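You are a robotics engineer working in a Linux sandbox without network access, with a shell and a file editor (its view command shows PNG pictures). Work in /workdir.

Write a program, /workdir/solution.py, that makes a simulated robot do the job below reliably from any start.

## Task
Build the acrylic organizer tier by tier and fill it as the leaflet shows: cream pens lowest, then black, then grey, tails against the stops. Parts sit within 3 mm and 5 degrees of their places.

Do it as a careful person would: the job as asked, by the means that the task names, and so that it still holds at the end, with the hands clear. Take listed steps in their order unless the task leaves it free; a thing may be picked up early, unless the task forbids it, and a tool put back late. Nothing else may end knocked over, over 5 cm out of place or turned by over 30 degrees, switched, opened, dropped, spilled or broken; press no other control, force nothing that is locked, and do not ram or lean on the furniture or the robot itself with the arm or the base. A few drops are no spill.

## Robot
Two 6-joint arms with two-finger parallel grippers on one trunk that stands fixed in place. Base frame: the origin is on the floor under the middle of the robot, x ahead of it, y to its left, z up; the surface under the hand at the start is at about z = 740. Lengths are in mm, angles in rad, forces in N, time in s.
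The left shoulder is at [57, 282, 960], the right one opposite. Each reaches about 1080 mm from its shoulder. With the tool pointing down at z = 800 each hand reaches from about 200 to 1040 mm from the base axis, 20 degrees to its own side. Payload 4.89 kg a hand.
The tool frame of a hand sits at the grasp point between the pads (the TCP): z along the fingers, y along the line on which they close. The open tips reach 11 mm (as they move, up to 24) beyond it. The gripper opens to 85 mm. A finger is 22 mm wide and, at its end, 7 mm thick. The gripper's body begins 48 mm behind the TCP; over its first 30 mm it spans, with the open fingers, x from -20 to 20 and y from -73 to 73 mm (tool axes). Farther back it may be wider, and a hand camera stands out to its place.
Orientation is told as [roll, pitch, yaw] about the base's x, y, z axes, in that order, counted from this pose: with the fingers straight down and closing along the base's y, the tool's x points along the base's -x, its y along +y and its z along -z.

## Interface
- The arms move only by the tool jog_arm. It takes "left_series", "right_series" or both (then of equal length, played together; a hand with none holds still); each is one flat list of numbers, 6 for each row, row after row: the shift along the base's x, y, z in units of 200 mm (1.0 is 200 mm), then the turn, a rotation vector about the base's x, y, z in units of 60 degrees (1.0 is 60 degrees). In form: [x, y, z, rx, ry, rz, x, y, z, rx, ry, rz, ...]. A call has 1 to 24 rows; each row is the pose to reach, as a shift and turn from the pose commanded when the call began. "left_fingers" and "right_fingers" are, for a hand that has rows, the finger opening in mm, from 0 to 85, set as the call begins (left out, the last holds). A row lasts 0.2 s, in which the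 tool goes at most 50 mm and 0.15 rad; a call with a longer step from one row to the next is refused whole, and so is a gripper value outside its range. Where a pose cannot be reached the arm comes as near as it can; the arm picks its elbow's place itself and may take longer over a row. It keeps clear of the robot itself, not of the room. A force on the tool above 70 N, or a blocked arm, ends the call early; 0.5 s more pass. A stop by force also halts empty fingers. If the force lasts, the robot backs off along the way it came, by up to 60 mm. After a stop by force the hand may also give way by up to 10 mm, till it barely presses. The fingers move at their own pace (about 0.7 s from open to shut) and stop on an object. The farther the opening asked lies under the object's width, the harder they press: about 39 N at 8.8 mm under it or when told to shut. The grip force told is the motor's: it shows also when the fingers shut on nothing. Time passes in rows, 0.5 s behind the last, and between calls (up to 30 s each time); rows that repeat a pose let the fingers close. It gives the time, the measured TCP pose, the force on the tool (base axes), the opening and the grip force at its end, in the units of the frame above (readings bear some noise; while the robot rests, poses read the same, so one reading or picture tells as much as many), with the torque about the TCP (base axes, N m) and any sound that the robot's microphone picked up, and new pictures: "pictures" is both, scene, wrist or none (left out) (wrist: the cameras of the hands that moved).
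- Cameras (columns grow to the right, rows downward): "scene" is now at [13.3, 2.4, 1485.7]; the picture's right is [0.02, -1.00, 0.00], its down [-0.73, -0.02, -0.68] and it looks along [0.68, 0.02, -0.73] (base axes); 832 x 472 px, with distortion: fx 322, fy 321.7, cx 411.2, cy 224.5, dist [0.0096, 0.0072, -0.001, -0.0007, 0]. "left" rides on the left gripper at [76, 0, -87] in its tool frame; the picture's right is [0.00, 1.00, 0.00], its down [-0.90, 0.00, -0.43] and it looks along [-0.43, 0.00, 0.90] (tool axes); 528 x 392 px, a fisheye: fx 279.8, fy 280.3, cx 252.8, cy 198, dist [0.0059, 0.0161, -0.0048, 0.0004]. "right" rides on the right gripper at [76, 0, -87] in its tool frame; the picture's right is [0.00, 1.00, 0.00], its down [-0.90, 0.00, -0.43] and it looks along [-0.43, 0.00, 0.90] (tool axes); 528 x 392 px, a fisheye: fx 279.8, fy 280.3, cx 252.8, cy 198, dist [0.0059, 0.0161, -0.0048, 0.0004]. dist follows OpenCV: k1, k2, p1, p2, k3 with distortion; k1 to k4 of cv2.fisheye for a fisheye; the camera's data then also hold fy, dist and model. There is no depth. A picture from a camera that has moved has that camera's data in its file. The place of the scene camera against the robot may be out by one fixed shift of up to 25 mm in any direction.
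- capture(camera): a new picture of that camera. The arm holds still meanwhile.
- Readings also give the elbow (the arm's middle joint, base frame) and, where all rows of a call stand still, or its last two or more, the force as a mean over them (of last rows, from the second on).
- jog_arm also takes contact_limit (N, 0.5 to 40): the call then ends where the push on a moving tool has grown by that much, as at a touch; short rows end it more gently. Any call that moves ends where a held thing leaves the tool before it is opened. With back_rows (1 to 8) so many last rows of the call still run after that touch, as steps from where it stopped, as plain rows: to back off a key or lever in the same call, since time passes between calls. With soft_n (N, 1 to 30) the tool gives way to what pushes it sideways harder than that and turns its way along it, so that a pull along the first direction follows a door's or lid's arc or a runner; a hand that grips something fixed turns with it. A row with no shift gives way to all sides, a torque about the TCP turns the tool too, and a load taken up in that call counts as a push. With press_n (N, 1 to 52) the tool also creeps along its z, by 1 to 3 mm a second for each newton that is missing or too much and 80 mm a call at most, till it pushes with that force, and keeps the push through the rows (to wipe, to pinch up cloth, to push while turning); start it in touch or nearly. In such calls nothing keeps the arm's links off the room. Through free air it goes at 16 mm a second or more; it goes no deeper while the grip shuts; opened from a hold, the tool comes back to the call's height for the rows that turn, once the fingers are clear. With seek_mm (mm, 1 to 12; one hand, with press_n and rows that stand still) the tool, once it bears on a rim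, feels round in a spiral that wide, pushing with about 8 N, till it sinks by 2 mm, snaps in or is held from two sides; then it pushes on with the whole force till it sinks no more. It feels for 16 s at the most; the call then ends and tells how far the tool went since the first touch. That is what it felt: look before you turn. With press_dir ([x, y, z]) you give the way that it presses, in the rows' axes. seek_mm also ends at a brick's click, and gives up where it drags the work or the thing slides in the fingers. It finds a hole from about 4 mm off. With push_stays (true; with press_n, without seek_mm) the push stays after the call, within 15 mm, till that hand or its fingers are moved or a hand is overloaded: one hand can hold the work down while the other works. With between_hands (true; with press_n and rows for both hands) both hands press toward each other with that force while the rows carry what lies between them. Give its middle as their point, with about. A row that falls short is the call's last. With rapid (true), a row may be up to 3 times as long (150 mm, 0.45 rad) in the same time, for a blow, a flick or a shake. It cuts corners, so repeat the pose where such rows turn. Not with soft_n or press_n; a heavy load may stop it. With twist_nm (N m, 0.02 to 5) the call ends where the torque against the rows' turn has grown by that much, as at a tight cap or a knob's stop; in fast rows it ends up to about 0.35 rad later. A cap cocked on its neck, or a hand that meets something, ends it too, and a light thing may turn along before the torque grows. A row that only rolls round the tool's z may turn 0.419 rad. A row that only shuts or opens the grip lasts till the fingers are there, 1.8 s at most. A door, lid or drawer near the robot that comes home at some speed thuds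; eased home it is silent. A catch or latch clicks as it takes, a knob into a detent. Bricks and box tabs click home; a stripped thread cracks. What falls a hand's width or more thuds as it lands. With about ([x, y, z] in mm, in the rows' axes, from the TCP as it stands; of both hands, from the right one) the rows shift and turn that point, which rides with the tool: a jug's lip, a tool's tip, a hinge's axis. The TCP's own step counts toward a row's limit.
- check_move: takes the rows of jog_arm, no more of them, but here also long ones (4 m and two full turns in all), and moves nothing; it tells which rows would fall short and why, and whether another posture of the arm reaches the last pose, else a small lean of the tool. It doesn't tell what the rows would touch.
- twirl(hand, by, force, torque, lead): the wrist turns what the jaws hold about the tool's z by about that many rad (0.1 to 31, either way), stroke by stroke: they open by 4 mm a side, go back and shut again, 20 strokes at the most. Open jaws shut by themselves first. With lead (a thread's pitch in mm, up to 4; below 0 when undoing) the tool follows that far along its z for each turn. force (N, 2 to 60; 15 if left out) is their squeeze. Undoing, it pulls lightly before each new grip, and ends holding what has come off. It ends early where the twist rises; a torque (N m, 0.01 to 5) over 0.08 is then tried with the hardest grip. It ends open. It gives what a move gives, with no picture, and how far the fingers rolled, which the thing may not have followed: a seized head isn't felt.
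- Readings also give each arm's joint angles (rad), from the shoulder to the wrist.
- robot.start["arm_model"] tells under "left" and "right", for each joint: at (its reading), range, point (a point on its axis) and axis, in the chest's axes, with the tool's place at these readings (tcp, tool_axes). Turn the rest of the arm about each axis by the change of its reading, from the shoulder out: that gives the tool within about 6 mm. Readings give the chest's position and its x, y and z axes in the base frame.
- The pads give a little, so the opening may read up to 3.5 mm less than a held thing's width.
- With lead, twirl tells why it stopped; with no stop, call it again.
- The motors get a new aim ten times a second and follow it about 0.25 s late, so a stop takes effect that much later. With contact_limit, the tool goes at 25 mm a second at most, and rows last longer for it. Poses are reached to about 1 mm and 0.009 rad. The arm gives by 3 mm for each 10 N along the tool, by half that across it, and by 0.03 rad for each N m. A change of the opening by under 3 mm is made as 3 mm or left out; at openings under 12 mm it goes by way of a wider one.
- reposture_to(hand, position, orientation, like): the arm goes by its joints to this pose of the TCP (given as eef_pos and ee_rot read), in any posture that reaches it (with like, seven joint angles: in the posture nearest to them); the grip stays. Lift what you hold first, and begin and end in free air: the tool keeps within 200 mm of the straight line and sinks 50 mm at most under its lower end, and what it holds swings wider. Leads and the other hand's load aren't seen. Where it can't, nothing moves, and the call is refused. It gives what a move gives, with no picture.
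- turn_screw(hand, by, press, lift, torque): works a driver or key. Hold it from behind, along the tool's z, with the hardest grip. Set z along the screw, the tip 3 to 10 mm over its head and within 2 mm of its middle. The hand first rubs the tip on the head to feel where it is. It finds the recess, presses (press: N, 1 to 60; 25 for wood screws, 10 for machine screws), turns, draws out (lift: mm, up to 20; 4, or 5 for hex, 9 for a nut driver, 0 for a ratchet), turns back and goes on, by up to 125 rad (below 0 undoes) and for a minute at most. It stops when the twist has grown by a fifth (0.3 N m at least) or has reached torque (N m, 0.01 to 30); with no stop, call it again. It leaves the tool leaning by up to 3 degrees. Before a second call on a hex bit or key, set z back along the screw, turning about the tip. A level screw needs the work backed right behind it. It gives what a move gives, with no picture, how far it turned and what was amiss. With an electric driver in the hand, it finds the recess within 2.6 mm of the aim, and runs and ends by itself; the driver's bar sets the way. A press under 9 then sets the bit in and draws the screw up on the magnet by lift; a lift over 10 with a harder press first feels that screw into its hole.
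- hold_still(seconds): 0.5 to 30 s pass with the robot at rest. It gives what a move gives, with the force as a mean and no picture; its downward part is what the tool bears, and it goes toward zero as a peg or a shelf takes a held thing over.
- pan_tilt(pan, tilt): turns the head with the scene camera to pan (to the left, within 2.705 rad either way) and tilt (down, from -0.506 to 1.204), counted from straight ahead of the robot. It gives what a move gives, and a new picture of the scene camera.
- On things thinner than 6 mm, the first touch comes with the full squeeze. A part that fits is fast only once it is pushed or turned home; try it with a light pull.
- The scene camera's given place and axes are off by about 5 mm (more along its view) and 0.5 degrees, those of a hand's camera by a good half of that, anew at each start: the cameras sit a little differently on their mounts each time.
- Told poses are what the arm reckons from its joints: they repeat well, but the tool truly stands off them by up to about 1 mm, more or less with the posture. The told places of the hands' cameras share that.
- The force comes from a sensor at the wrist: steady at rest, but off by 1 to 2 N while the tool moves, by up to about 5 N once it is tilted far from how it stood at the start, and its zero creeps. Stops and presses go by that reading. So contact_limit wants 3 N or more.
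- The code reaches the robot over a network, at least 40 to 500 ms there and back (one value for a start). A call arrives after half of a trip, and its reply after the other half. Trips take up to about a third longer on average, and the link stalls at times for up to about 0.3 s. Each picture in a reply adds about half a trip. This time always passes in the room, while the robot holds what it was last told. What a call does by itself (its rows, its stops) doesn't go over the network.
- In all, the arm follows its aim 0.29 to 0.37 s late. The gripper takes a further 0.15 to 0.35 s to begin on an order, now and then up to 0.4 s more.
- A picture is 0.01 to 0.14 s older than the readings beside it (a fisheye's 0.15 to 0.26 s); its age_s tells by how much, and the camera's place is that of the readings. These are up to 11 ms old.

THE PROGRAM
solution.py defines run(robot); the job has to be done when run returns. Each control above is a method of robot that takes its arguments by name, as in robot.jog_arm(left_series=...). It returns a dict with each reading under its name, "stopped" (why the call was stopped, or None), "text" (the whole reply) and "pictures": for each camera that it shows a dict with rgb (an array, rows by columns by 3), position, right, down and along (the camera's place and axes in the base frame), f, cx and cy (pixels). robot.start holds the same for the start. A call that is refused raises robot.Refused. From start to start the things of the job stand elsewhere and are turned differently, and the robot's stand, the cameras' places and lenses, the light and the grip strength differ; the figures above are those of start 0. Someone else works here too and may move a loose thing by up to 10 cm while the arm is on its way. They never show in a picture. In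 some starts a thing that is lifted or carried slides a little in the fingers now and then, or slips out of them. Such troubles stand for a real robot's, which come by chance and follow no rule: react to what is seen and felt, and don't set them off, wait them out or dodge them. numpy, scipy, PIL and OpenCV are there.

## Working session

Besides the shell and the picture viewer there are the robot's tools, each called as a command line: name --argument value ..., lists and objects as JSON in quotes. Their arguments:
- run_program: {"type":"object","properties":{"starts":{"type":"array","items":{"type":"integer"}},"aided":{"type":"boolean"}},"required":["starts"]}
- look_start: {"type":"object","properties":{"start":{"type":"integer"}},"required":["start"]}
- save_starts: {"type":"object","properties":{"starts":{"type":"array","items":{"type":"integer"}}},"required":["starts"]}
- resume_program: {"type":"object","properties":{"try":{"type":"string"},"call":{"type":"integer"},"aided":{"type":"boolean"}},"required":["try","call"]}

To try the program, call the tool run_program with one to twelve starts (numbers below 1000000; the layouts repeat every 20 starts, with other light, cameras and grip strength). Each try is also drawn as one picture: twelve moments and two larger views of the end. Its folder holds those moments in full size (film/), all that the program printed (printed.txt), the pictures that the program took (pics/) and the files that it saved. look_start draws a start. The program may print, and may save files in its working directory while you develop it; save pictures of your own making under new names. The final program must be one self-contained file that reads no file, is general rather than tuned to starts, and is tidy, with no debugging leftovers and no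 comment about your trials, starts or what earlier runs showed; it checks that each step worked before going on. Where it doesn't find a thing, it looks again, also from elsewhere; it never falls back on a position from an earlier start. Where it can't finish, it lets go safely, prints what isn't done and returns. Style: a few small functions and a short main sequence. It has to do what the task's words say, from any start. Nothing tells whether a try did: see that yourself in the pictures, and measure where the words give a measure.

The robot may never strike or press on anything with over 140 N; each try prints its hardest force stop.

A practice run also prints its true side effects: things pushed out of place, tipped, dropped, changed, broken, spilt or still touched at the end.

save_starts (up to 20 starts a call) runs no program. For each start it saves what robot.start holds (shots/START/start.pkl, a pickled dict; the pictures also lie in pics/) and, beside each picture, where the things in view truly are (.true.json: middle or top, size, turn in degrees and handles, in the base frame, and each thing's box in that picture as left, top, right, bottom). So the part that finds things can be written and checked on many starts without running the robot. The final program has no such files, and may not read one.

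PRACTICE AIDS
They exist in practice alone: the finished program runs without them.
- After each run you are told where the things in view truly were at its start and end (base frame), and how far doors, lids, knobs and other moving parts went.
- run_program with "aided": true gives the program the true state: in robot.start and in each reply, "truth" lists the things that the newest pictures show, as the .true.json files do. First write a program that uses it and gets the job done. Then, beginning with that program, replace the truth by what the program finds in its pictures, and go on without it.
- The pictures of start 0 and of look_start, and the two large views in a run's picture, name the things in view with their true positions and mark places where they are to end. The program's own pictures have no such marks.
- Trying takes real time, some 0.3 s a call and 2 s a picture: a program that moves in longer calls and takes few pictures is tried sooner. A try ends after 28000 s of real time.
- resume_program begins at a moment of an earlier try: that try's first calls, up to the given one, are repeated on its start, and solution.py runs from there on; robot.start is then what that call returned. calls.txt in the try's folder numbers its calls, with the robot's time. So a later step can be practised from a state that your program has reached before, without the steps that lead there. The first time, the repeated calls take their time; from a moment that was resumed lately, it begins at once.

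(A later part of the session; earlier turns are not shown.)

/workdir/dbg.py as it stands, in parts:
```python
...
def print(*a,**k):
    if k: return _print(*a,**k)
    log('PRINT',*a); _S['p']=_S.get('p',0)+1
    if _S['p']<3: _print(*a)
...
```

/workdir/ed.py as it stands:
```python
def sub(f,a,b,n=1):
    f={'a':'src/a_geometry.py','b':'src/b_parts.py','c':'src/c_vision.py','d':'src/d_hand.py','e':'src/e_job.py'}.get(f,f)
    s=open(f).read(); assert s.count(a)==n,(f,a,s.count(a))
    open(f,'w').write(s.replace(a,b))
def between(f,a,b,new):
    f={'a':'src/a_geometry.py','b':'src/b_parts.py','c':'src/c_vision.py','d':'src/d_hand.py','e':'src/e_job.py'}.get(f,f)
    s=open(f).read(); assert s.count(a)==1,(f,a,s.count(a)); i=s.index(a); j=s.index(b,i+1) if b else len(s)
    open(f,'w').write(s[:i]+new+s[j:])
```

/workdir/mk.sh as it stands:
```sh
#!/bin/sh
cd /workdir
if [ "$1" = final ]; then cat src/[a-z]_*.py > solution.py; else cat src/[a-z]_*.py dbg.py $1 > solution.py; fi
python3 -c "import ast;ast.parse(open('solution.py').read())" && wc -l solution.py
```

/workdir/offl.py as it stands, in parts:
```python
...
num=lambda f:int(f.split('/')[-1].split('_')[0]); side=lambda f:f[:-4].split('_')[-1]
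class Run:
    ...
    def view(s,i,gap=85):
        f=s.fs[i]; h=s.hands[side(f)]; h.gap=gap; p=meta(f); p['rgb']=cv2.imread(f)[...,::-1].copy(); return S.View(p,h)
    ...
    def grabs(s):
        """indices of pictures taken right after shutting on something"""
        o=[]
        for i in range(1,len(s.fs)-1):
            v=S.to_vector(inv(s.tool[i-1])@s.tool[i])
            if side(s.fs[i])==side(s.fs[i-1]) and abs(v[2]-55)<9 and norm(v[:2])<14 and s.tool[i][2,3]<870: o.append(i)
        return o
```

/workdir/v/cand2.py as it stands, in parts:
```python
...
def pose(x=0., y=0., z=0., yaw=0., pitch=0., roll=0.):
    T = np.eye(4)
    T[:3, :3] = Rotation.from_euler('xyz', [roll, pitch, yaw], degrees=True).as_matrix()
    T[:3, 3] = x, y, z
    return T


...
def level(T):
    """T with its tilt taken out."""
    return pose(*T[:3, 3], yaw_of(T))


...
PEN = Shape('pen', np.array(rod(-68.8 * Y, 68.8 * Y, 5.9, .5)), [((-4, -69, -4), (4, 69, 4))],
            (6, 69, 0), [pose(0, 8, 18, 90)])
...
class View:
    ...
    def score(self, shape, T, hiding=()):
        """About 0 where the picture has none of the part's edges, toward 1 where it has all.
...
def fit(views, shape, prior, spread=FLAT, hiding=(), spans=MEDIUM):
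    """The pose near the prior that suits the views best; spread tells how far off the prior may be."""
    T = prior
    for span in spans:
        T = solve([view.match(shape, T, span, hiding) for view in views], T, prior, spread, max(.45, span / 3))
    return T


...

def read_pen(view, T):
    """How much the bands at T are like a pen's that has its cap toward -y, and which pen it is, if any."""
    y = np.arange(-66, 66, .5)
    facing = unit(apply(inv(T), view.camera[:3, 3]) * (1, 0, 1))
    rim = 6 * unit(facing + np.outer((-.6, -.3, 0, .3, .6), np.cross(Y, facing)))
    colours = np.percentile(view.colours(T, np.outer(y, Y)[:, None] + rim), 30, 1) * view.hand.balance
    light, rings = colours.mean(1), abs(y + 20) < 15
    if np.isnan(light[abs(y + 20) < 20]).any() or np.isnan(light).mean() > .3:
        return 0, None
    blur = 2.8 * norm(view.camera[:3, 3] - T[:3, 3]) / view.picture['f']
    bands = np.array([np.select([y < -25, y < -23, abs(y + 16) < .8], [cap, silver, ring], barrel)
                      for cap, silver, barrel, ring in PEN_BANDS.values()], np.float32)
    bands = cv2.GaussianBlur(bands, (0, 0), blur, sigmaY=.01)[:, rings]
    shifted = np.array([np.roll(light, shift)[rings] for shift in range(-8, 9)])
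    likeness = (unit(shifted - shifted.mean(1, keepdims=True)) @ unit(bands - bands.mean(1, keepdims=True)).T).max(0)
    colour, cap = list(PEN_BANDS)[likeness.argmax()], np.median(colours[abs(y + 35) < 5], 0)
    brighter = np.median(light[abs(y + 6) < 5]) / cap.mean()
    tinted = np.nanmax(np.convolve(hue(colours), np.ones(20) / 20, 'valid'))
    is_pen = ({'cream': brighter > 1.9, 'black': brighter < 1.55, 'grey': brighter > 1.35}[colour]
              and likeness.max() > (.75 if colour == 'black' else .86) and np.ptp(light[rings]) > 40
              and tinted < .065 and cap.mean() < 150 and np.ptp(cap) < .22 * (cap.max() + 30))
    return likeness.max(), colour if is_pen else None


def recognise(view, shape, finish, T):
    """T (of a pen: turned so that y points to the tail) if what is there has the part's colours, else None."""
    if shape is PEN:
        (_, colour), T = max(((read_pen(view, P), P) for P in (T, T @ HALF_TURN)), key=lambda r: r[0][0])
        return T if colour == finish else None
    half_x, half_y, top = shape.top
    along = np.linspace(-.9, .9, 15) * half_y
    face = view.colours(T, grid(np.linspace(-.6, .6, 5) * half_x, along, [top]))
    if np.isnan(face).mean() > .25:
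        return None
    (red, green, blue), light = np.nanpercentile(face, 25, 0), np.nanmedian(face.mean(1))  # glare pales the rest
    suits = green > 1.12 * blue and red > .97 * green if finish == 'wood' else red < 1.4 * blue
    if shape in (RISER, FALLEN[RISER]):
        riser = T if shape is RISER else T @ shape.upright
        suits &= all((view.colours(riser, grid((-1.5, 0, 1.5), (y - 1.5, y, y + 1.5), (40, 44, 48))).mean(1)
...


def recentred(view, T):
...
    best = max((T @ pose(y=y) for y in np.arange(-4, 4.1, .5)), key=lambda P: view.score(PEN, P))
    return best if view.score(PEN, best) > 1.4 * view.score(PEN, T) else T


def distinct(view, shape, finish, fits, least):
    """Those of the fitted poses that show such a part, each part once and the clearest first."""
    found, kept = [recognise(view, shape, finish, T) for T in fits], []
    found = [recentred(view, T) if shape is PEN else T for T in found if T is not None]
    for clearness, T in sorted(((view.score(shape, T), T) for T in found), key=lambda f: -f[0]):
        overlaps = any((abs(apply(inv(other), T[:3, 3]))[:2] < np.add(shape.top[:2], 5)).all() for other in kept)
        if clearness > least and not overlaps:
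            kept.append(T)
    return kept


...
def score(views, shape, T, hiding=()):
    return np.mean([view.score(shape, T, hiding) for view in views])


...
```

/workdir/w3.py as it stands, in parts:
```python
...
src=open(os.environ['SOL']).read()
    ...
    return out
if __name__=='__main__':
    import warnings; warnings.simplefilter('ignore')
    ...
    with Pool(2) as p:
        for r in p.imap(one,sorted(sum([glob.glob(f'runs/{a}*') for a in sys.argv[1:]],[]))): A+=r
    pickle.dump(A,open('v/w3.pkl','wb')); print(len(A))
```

View /workdir/v/a.png

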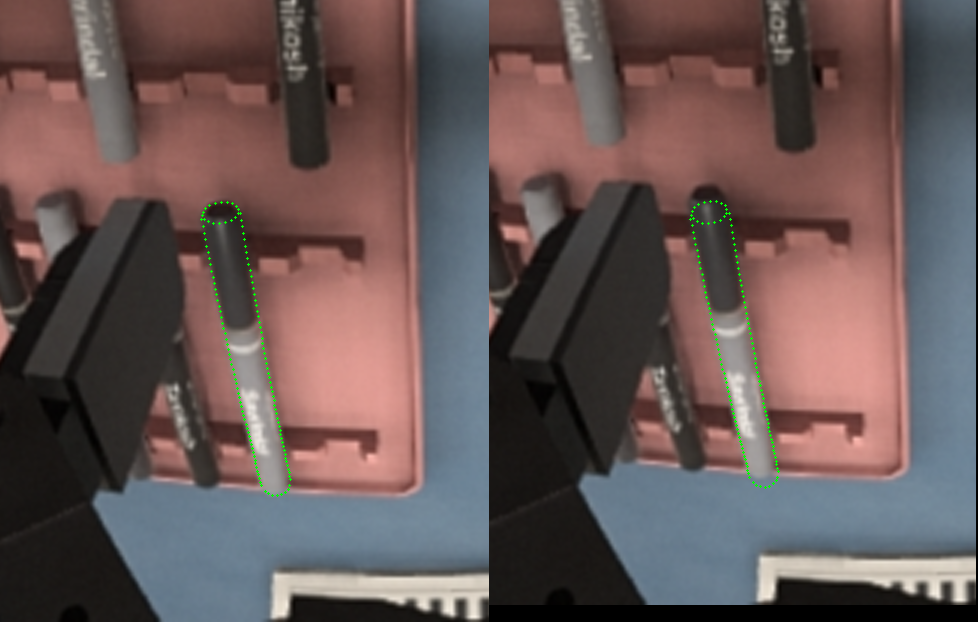

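```bash
cd /workdir && cat > /tmp/e3.py <<'EOF'
from ed import *
sub('c',"""    found = [recentred(view, T) if shape is PEN else T for T in found if T is not None]
    for clearness, T in sorted(((view.score(shape, T), T) for T in found), key=lambda f: -f[0]):
""","""    if shape is PEN:
        found = [recognise(view, PEN, finish, recentred(view, T)) for T in found if T is not None]
    for clearness, T in sorted(((view.score(shape, T), T) for T in found if T is not None), key=lambda f: -f[0]):
""")
EOF
PYTHONPATH=. python3 /tmp/e3.py && ./mk.sh final && cp solution.py v/cand2.py && python3 smoke.py; cp src_033_solution.py solution.py && awk 'length>120' v/cand2.py; diff v/cand.py v/cand2.py
```

```text
1132 solution.py
base [566.77, 161.95, 747.35, 0.31, -0.45, -89.42]
rail [(664, 296, 0.72), (525, 296, 0.61), (619, -61, 0.28)] 3.7
riser [(665, 333, 0.74), (526, 369, 0.72), (665, 369, 0.7), (526, 333, 0.63)] 3.8
pen rest [(526, 478, 0.55), (664, 478, 0.54)] 1.8
pen [] 4.5
undefined set() unused {'run', '__init__'}
attrs? set()
298a299,305
> def white_balance(view):
>     """Factors for red, green and blue that take out the camera's cast, as it shows on the grey gripper."""
>     gripper = view.image[4:-4, 4:-4][view.free[4:-4, 4:-4] == 0]
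>     grey = gripper[gripper.mean(1) <= np.percentile(gripper.mean(1), 40)].mean(0) + 1
>     return (grey.mean() / grey) ** .7
> 
> 
405c412
<     colours = np.percentile(view.colours(T, np.outer(y, Y)[:, None] + rim), 30, 1)
---
>     colours = np.percentile(view.colours(T, np.outer(y, Y)[:, None] + rim), 30, 1) * view.hand.balance
434c441
<     red, green, blue = face = np.nanmedian(face, 0)
---
>     (red, green, blue), light = np.nanpercentile(face, 25, 0), np.nanmedian(face.mean(1))  # glare pales the rest
439,440c446,453
<                       < .75 * face.mean()).any() for y in (-36, 36))
<     return T if suits and face.mean() > 95 else None
---
>                       < .75 * light).any() for y in (-36, 36))
>     return T if suits and light > 95 else None
> 
> 
> def recentred(view, T):
>     """The pen at T, shifted along if that suits the view far better, as when an end was fitted to the tray's rim."""
>     best = max((T @ pose(y=y) for y in np.arange(-4, 4.1, .5)), key=lambda P: view.score(PEN, P))
>     return best if view.score(PEN, best) > 1.4 * view.score(PEN, T) else T
445a459,460
>     if shape is PEN:
>         found = [recognise(view, PEN, finish, recentred(view, T)) for T in found if T is not None]
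519,521c534,537
<         self.bracket = inv(self.at) @ camera_pose(robot.start['pictures'][side])
<         self.correction, self.looks = SAME, 1
<         self.gain = max(1., 200 / np.percentile(robot.start['pictures'][side]['rgb'].mean(2), 90))  # for a dim camera
---
>         picture = robot.start['pictures'][side]
>         self.bracket, self.correction, self.looks = inv(self.at) @ camera_pose(picture), SAME, 1
>         self.gain = max(1., 200 / np.percentile(picture['rgb'].mean(2), 90))  # for a dim camera
>         self.balance = white_balance(View(picture, self))
676a693
>         self.aside = 40  # the side of the first close look at a part; it changes when a part isn't made out
814c831
<         for _ in range(3):
---
>         for shift in (0, -25, 25):
817c834
<             views = [self.look_down(self.base, heading + turn, aside, height)
---
>             views = [self.look_down(self.base, heading + turn, aside + shift, height)
889c906
<         first = self.look_down(over, yaw_of(over), 40, 95 + shape.top[2])
---
>         first = self.look_down(over, yaw_of(over), self.aside, 95 + shape.top[2])
1013a1031
>             self.aside *= -1
```

```bash
cd /workdir; cat > w10.py <<'EOF'
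"""colour decision at the second close look of every pen taken: margins between the colours"""
from w3 import *
import warnings; warnings.simplefilter('ignore')
g=src[src.index('def read_pen'):src.index('def recognise')].replace("return likeness.max(), colour if is_pen else None","return likeness.max(), (likeness, brighter, bool(is_pen))").replace('def read_pen','def rq')
exec(g,S.__dict__)
def one(d):
    R=Run(d); out=[]; col=[0]*4+[1]*4+[2]*4; pens=[]
    for i in R.grabs():
        v=R.view(i-1,20); c=[S.fit([v],S.PEN,S.level(R.tool[i]@inv(S.PEN.grips[0]@t@S.DOWN)),spans=S.NARROW) for t in (S.SAME,S.HALF_TURN)]
        T=max(c,key=lambda T:v.score(S.PEN,T))
        if T[1,3]<R.base[1,3]-100 and abs(T[2,3]-756)<7: pens.append((i,T))
    if len(pens)!=12: return []
    for (i,T),c in zip(pens,col):
        for k,gap in ((i-1,20),(i-2,85)):
            v=R.view(k,gap)
            for y in (0,-2,2):
                r=[S.rq(v,P@S.pose(y=y)) for P in (T,T@S.HALF_TURN)]
                if r[0][1] is None or r[1][1] is None: continue
                lk,br,ok=max(r,key=lambda r:r[0])[1]; out.append((int(d[-4:]),num(R.fs[k]),y,c,*lk,br,ok,min(r[0][0],r[1][0])))
    return out
if __name__=='__main__':
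    A=[]
    with Pool(2) as p:
        for r in p.imap(one,sorted(sum([glob.glob(f'runs/{a}*') for a in sys.argv[1:]],[]))): A+=r
    A=np.array(A,float); q=[0,1,5,50]
    for c in range(3):
        B=A[A[:,3]==c]; own=B[:,4+c]; oth=np.delete(B[:,4:7],c,1).max(1)
        print(c,len(B),'ok',B[:,8].sum(),'own',np.percentile(own,q).round(2),'margin',np.percentile(own-oth,q).round(2),'br',np.percentile(B[:,7],[0,1,50,99,100]).round(2),'wrong',B[(own<oth)&(B[:,8]>0)][:,:3].tolist(), 'rej',B[B[:,8]==0][:5,:3].tolist())
EOF
SOL=v/cand2.py python3 w10.py 023 025 031 032 033
```

```text
0 1008 ok 984.0 own [-0.01  0.54  0.97  0.98] margin [-0.4  -0.03  0.14  0.17] br [0.7  0.95 4.4  5.44 5.82] wrong [] rej [[6016.0, 74.0, 0.0], [6016.0, 74.0, -2.0], [6016.0, 74.0, 2.0], [6016.0, 70.0, 0.0], [6016.0, 70.0, -2.0]]
1 1008 ok 1002.0 own [0.14 0.85 0.88 0.94] margin [-0.46  0.33  0.38  0.45] br [0.68 0.73 0.92 1.27 1.39] wrong [] rej [[6027.0, 347.0, 0.0], [6027.0, 347.0, -2.0], [6027.0, 347.0, 2.0], [6027.0, 343.0, 0.0], [6027.0, 343.0, -2.0]]
2 1008 ok 1008.0 own [0.89 0.9  0.92 0.98] margin [0.05 0.07 0.11 0.15] br [1.52 1.59 2.   2.43 2.53] wrong [] rej []
```

```bash
cd /workdir && ./mk.sh
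```

```text
1227 solution.py
```

run_program --starts '[8000,8011,4023,3010]'

```text
start 8000: the program ran to its end; ended at 1367 s after 613 calls; force stops 0; side effects: none; picture: runs/034_start8000/film.png
truly, at the start (base frame, mm): organizer base middle [698.0, 79.0, 760.0], turned -180.0 degrees; sign pen middle [610.0, -243.0, 756.0], turned 92.0 degrees; sign pen middle [762.0, -153.0, 756.0], turned -88.0 degrees; sign pen middle [768.0, -293.0, 756.0], turned 92.0 degrees; sign pen middle [607.0, -187.0, 756.0], turned 92.0 degrees; acrylic riser middle [613.0, 272.0, 769.0], turned -91.0 degrees; acrylic riser middle [749.0, 269.0, 769.0], turned -91.0 degrees; acrylic pen rest middle [616.0, 380.0, 757.0], turned -91.0 degrees; technical pen middle [606.0, -159.0, 756.0], turned 92.0 degrees; technical pen middle [764.0, -209.0, 756.0], turned 92.0 degrees; technical pen middle [611.0, -271.0, 756.0], turned -88.0 degrees; technical pen middle [767.0, -265.0, 756.0], turned 92.0 degrees; acrylic riser middle [612.0, 236.0, 769.0], turned -91.0 degrees; acrylic riser middle [748.0, 233.0, 769.0], turned -91.0 degrees; acrylic pen rest middle [752.0, 377.0, 757.0], turned -91.0 degrees; calligraphy pen middle [609.0, -215.0, 756.0], turned 92.0 degrees
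truly, at the end (base frame, mm): organizer base middle [699.0, 78.0, 760.0], turned -179.0 degrees; sign pen middle [686.0, 96.0, 776.0], turned 0.0 degrees; sign pen middle [737.0, 96.0, 776.0], turned 1.0 degrees; sign pen middle [660.0, 96.0, 776.0], turned 1.0 degrees; sign pen middle [712.0, 96.0, 776.0], turned 1.0 degrees; acrylic riser middle [629.0, 76.0, 825.0], turned 1.0 degrees; acrylic riser middle [769.0, 78.0, 825.0], turned 1.0 degrees; acrylic pen rest middle [699.0, 76.0, 851.0], turned -179.0 degrees; technical pen middle [738.0, 95.0, 818.0], turned 1.0 degrees; technical pen middle [712.0, 95.0, 818.0], turned 1.0 degrees; technical pen middle [660.0, 95.0, 818.0], turned 0.0 degrees; technical pen middle [686.0, 95.0, 818.0], turned 0.0 degrees; acrylic riser middle [769.0, 78.0, 783.0], turned 1.0 degrees; acrylic riser middle [629.0, 76.0, 783.0], turned 1.0 degrees; acrylic pen rest middle [699.0, 77.0, 809.0], turned -179.0 degrees; calligraphy pen middle [712.0, 95.0, 860.0], turned 1.0 degrees

start 8011: the program ran to its end; ended at 1420 s after 650 calls; force stops 0; side effects: none; picture: runs/034_start8011/film.png
truly, at the start (base frame, mm): organizer base middle [571.0, 57.0, 760.0], turned 119.0 degrees; sign pen middle [470.0, -189.0, 756.0], turned 89.0 degrees; sign pen middle [627.0, -108.0, 756.0], turned -91.0 degrees; sign pen middle [625.0, -248.0, 756.0], turned 89.0 degrees; sign pen middle [470.0, -133.0, 756.0], turned 89.0 degrees; acrylic riser middle [473.0, 320.0, 769.0], turned -93.0 degrees; acrylic riser middle [609.0, 314.0, 769.0], turned -93.0 degrees; acrylic pen rest middle [478.0, 428.0, 757.0], turned -93.0 degrees; technical pen middle [471.0, -105.0, 756.0], turned 89.0 degrees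; technical pen middle [626.0, -164.0, 756.0], turned 89.0 degrees; technical pen middle [469.0, -217.0, 756.0], turned -91.0 degrees; technical pen middle [625.0, -220.0, 756.0], turned 89.0 degrees; acrylic riser middle [472.0, 284.0, 769.0], turned -93.0 degrees; acrylic riser middle [607.0, 278.0, 769.0], turned -93.0 degrees; acrylic pen rest middle [614.0, 422.0, 757.0], turned -93.0 degrees; calligraphy pen middle [470.0, -161.0, 756.0], turned 89.0 degrees
truly, at the end (base frame, mm): organizer base middle [571.0, 55.0, 760.0], turned 119.0 degrees; sign pen middle [581.0, 75.0, 776.0], turned -61.0 degrees; sign pen middle [594.0, 53.0, 776.0], turned -61.0 degrees; sign pen middle [568.0, 98.0, 776.0], turned -60.0 degrees; sign pen middle [606.0, 30.0, 776.0], turned -62.0 degrees; acrylic riser middle [536.0, 115.0, 825.0], turned -60.0 degrees; acrylic riser middle [537.0, 116.0, 783.0], turned -61.0 degrees; acrylic pen rest middle [571.0, 54.0, 851.0], turned 120.0 degrees; technical pen middle [606.0, 29.0, 818.0], turned -61.0 degrees; technical pen middle [593.0, 52.0, 818.0], turned -61.0 degrees; technical pen middle [568.0, 97.0, 818.0], turned -61.0 degrees; technical pen middle [581.0, 74.0, 818.0], turned -62.0 degrees; acrylic riser middle [606.0, -6.0, 825.0], turned -61.0 degrees; acrylic riser middle [605.0, -6.0, 783.0], turned -61.0 degrees; acrylic pen rest middle [571.0, 54.0, 809.0], turned 119.0 degrees; calligraphy pen middle [606.0, 30.0, 860.0], turned -62.0 degrees

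start 4023: the program ran to its end; ended at 1207 s after 571 calls; force stops 0; side effects: none; picture: runs/034_start4023/film.png
truly, at the start (base frame, mm): organizer base middle [476.0, 123.0, 760.0], turned -76.0 degrees; sign pen middle [452.0, -169.0, 756.0], turned 86.0 degrees; sign pen middle [613.0, -96.0, 756.0], turned -94.0 degrees; sign pen middle [603.0, -236.0, 756.0], turned 86.0 degrees; sign pen middle [456.0, -113.0, 756.0], turned 86.0 degrees; acrylic riser middle [456.0, 377.0, 769.0], turned -95.0 degrees; acrylic riser middle [591.0, 364.0, 769.0], turned -95.0 degrees; acrylic pen rest middle [465.0, 484.0, 757.0], turned -95.0 degrees; technical pen middle [458.0, -85.0, 756.0], turned 86.0 degrees; technical pen middle [609.0, -152.0, 756.0], turned 86.0 degrees; technical pen middle [450.0, -197.0, 756.0], turned -94.0 degrees; technical pen middle [605.0, -208.0, 756.0], turned 86.0 degrees; acrylic riser middle [452.0, 341.0, 769.0], turned -95.0 degrees; acrylic riser middle [588.0, 329.0, 769.0], turned -95.0 degrees; acrylic pen rest middle [601.0, 472.0, 757.0], turned -95.0 degrees; calligraphy pen middle [454.0, -141.0, 756.0], turned 86.0 degrees
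truly, at the end (base frame, mm): organizer base middle [476.0, 123.0, 760.0], turned -76.0 degrees; sign pen middle [462.0, 106.0, 776.0], turned 102.0 degrees; sign pen middle [456.0, 131.0, 776.0], turned 104.0 degrees; sign pen middle [468.0, 80.0, 776.0], turned 104.0 degrees; sign pen middle [449.0, 157.0, 776.0], turned 104.0 degrees; acrylic riser middle [495.0, 56.0, 825.0], turned 105.0 degrees; acrylic riser middle [459.0, 191.0, 825.0], turned 105.0 degrees; acrylic pen rest middle [477.0, 124.0, 851.0], turned -75.0 degrees; technical pen middle [450.0, 156.0, 818.0], turned 105.0 degrees; technical pen middle [456.0, 131.0, 818.0], turned 105.0 degrees; technical pen middle [469.0, 80.0, 818.0], turned 105.0 degrees; technical pen middle [463.0, 106.0, 818.0], turned 102.0 degrees; acrylic riser middle [459.0, 191.0, 783.0], turned 105.0 degrees; acrylic riser middle [494.0, 55.0, 783.0], turned 105.0 degrees; acrylic pen rest middle [477.0, 123.0, 809.0], turned -75.0 degrees; calligraphy pen middle [450.0, 156.0, 860.0], turned 103.0 degrees

start 3010: the program ran to its end; ended at 1228 s after 665 calls; force stops 0; side effects: none; picture: runs/034_start3010/film.png
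truly, at the start (base frame, mm): organizer base middle [479.0, 64.0, 760.0], turned 7.0 degrees; sign pen middle [470.0, -282.0, 756.0], turned 92.0 degrees; sign pen middle [623.0, -193.0, 756.0], turned -88.0 degrees; sign pen middle [627.0, -333.0, 756.0], turned 92.0 degrees; sign pen middle [468.0, -226.0, 756.0], turned 92.0 degrees; acrylic riser middle [464.0, 281.0, 769.0], turned -97.0 degrees; acrylic riser middle [599.0, 264.0, 769.0], turned -97.0 degrees; acrylic pen rest middle [477.0, 389.0, 757.0], turned -97.0 degrees; technical pen middle [467.0, -198.0, 756.0], turned 92.0 degrees; technical pen middle [624.0, -249.0, 756.0], turned 92.0 degrees; technical pen middle [471.0, -310.0, 756.0], turned -88.0 degrees; technical pen middle [626.0, -305.0, 756.0], turned 92.0 degrees; acrylic riser middle [459.0, 246.0, 769.0], turned -97.0 degrees; acrylic riser middle [594.0, 229.0, 769.0], turned -97.0 degrees; acrylic pen rest middle [612.0, 371.0, 757.0], turned -97.0 degrees; calligraphy pen middle [469.0, -254.0, 756.0], turned 92.0 degrees
truly, at the end (base frame, mm): organizer base middle [478.0, 65.0, 760.0], turned 7.0 degrees; sign pen middle [493.0, 48.0, 776.0], turned -173.0 degrees; sign pen middle [468.0, 45.0, 776.0], turned -174.0 degrees; sign pen middle [519.0, 51.0, 776.0], turned -173.0 degrees; sign pen middle [442.0, 42.0, 776.0], turned -173.0 degrees; acrylic riser middle [408.0, 58.0, 825.0], turned -174.0 degrees; acrylic riser middle [547.0, 74.0, 825.0], turned -173.0 degrees; acrylic pen rest middle [477.0, 66.0, 851.0], turned 7.0 degrees; technical pen middle [442.0, 43.0, 818.0], turned -173.0 degrees; technical pen middle [467.0, 46.0, 818.0], turned -174.0 degrees; technical pen middle [493.0, 49.0, 818.0], turned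 -175.0 degrees; technical pen middle [519.0, 52.0, 818.0], turned -173.0 degrees; acrylic riser middle [408.0, 57.0, 783.0], turned -173.0 degrees; acrylic riser middle [547.0, 74.0, 783.0], turned -173.0 degrees; acrylic pen rest middle [478.0, 66.0, 809.0], turned 7.0 degrees; calligraphy pen middle [441.0, 44.0, 860.0], turned -175.0 degrees
```

```bash
cd /workdir && python3 summ.py 034 | cut -c1-220 | head -60; for d in runs/034*; do echo $d; grep -E '!!!|PRINT|DBGERR|NOTE' $d/log.txt | cut -c1-150 | head -12; grep -E 'seat' $d/log.txt | awk '{printf "%s ", $NF}'; echo; done
```

```text
== 034_start3010 installs 22 [' 1228 END real 885']
    329 s11 STOP !!!stopped in row 5 (left hand): the held thing left the tool; the commanded pose is now the measured one
    329 s11 !!!SEAT FAILED 211.9 183.6 -17.1 0.4 0.0 76.1 0.0 F [ 0.3 -0.4 0.2] stops 1
    408 s11 seat -1.0 -1.7 -0.5 -0.0 0.1 -0.5 11.9 F [ 0.9 -0.3  1.4] stops 15
    453 s13 STOP !!!stopped in row 5 (left hand): the held thing left the tool; the commanded pose is now the measured one
    453 s13 !!!SEAT FAILED 35.3 319.6 -58.4 -0.1 0.2 -104.2 0.0 F [-0.1 -1.1 0. ] stops 1
    630 s18 seat -0.5 -2.2 -1.9 -0.5 0.1 -0.4 11.9 F [ 1.  -1.5  1.9] stops 6
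== 034_start4023 installs 20 [' 1206 END real 777']
== 034_start8000 installs 20 [' 1367 END real 840']
    604 s19 seat -0.6 0.0 1.8 0.2 -0.1 0.7 12.0 F [-0.6 -1.1  0.5] stops 2
== 034_start8011 installs 21 [' 1420 END real 857']
    164 s4 seat -0.2 1.2 -0.1 0.1 -0.0 0.2 12.1 F [-0.2  0.6  0.6] stops 4
    405 s12 seat -1.4 -1.1 6.0 -0.3 -0.1 0.2 12.1 F [ 0.3 -0.9  0.2] stops 5
    468 s14 !!!SITS NOT 14 pen -0.2 -3.5 -0.8 0.4 -0.0 0.2 [0.81, 0.85]
    475 s14 !!!SITS NOT 14 pen 0.3 -3.9 0.6 0.4 -0.0 0.6 [0.56, 0.67]
    481 s14 !!!SITS NOT 14 pen -0.1 -3.3 -0.4 0.7 -0.0 0.2 [0.8, 0.79]
    486 s14 !!!SITS NOT 14 pen -0.0 -4.4 0.1 0.4 -0.0 0.5 [0.73, 0.75]
runs/034_start3010
 329   661    STOP !!!stopped in row 5 (left hand): the held thing left the tool; the commanded pose is now the measured one [598.8, 264.6, 813.0] 0.0
 329   661   !!!SEAT FAILED 211.9 183.6 -17.1 0.4 0.0 76.1 0.0 F [ 0.3 -0.4  0.2] stops 1
 453   852    STOP !!!stopped in row 5 (left hand): the held thing left the tool; the commanded pose is now the measured one [438.7, 393.6, 809.6] 0.0
 453   852   !!!SEAT FAILED 35.3 319.6 -58.4 -0.1 0.2 -104.2 0.0 F [-0.1 -1.1  0. ] stops 1
0 0 0 0 1 1 1 0 0 0 0 15 1 1 0 0 0 0 6 1 
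runs/034_start4023
0 0 0 0 1 1 1 0 0 0 0 1 1 1 0 0 0 0 1 1 
runs/034_start8000
0 0 0 0 1 1 1 0 0 0 0 1 1 1 0 0 0 0 1 2 
runs/034_start8011
 468  1030   !!!SITS NOT 14 pen -0.2 -3.5 -0.8 0.4 -0.0 0.2 [0.81, 0.85]
 475  1051   !!!SITS NOT 14 pen 0.3 -3.9 0.6 0.4 -0.0 0.6 [0.56, 0.67]
 481  1064   !!!SITS NOT 14 pen -0.1 -3.3 -0.4 0.7 -0.0 0.2 [0.8, 0.79]
 486  1074   !!!SITS NOT 14 pen -0.0 -4.4 0.1 0.4 -0.0 0.5 [0.73, 0.75]
0 0 0 0 4 1 1 0 0 0 0 1 5 1 0 0 0 0 0 1 1 
```

```bash
cd /workdir && PYTHONPATH=. python3 - <<'EOF'
from ed import *
sub('c',"""    (red, green, blue), light = np.nanpercentile(face, 25, 0), np.nanmedian(face.mean(1))  # glare pales the rest
""","""    light = np.nanmedian(face.mean(1))
    red, green, blue = np.nanpercentile(face, 25, 0)  # the lighter places may be pale with glare
""")
EOF
./mk.sh final && python3 smoke.py | tail -2 && awk 'length>120' solution.py; cp solution.py v/cand2.py; rm -rf src_035; cp -r src src_035; cp solution.py src_035_solution.py; md5sum solution.py; grep -nE 'open\(|log\(|truth|pickle' solution.py
```

```text
1133 solution.py
undefined set() unused {'run', '__init__'}
attrs? set()
6638975f5622ff61e833bd027ed7ed7f  solution.py
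```

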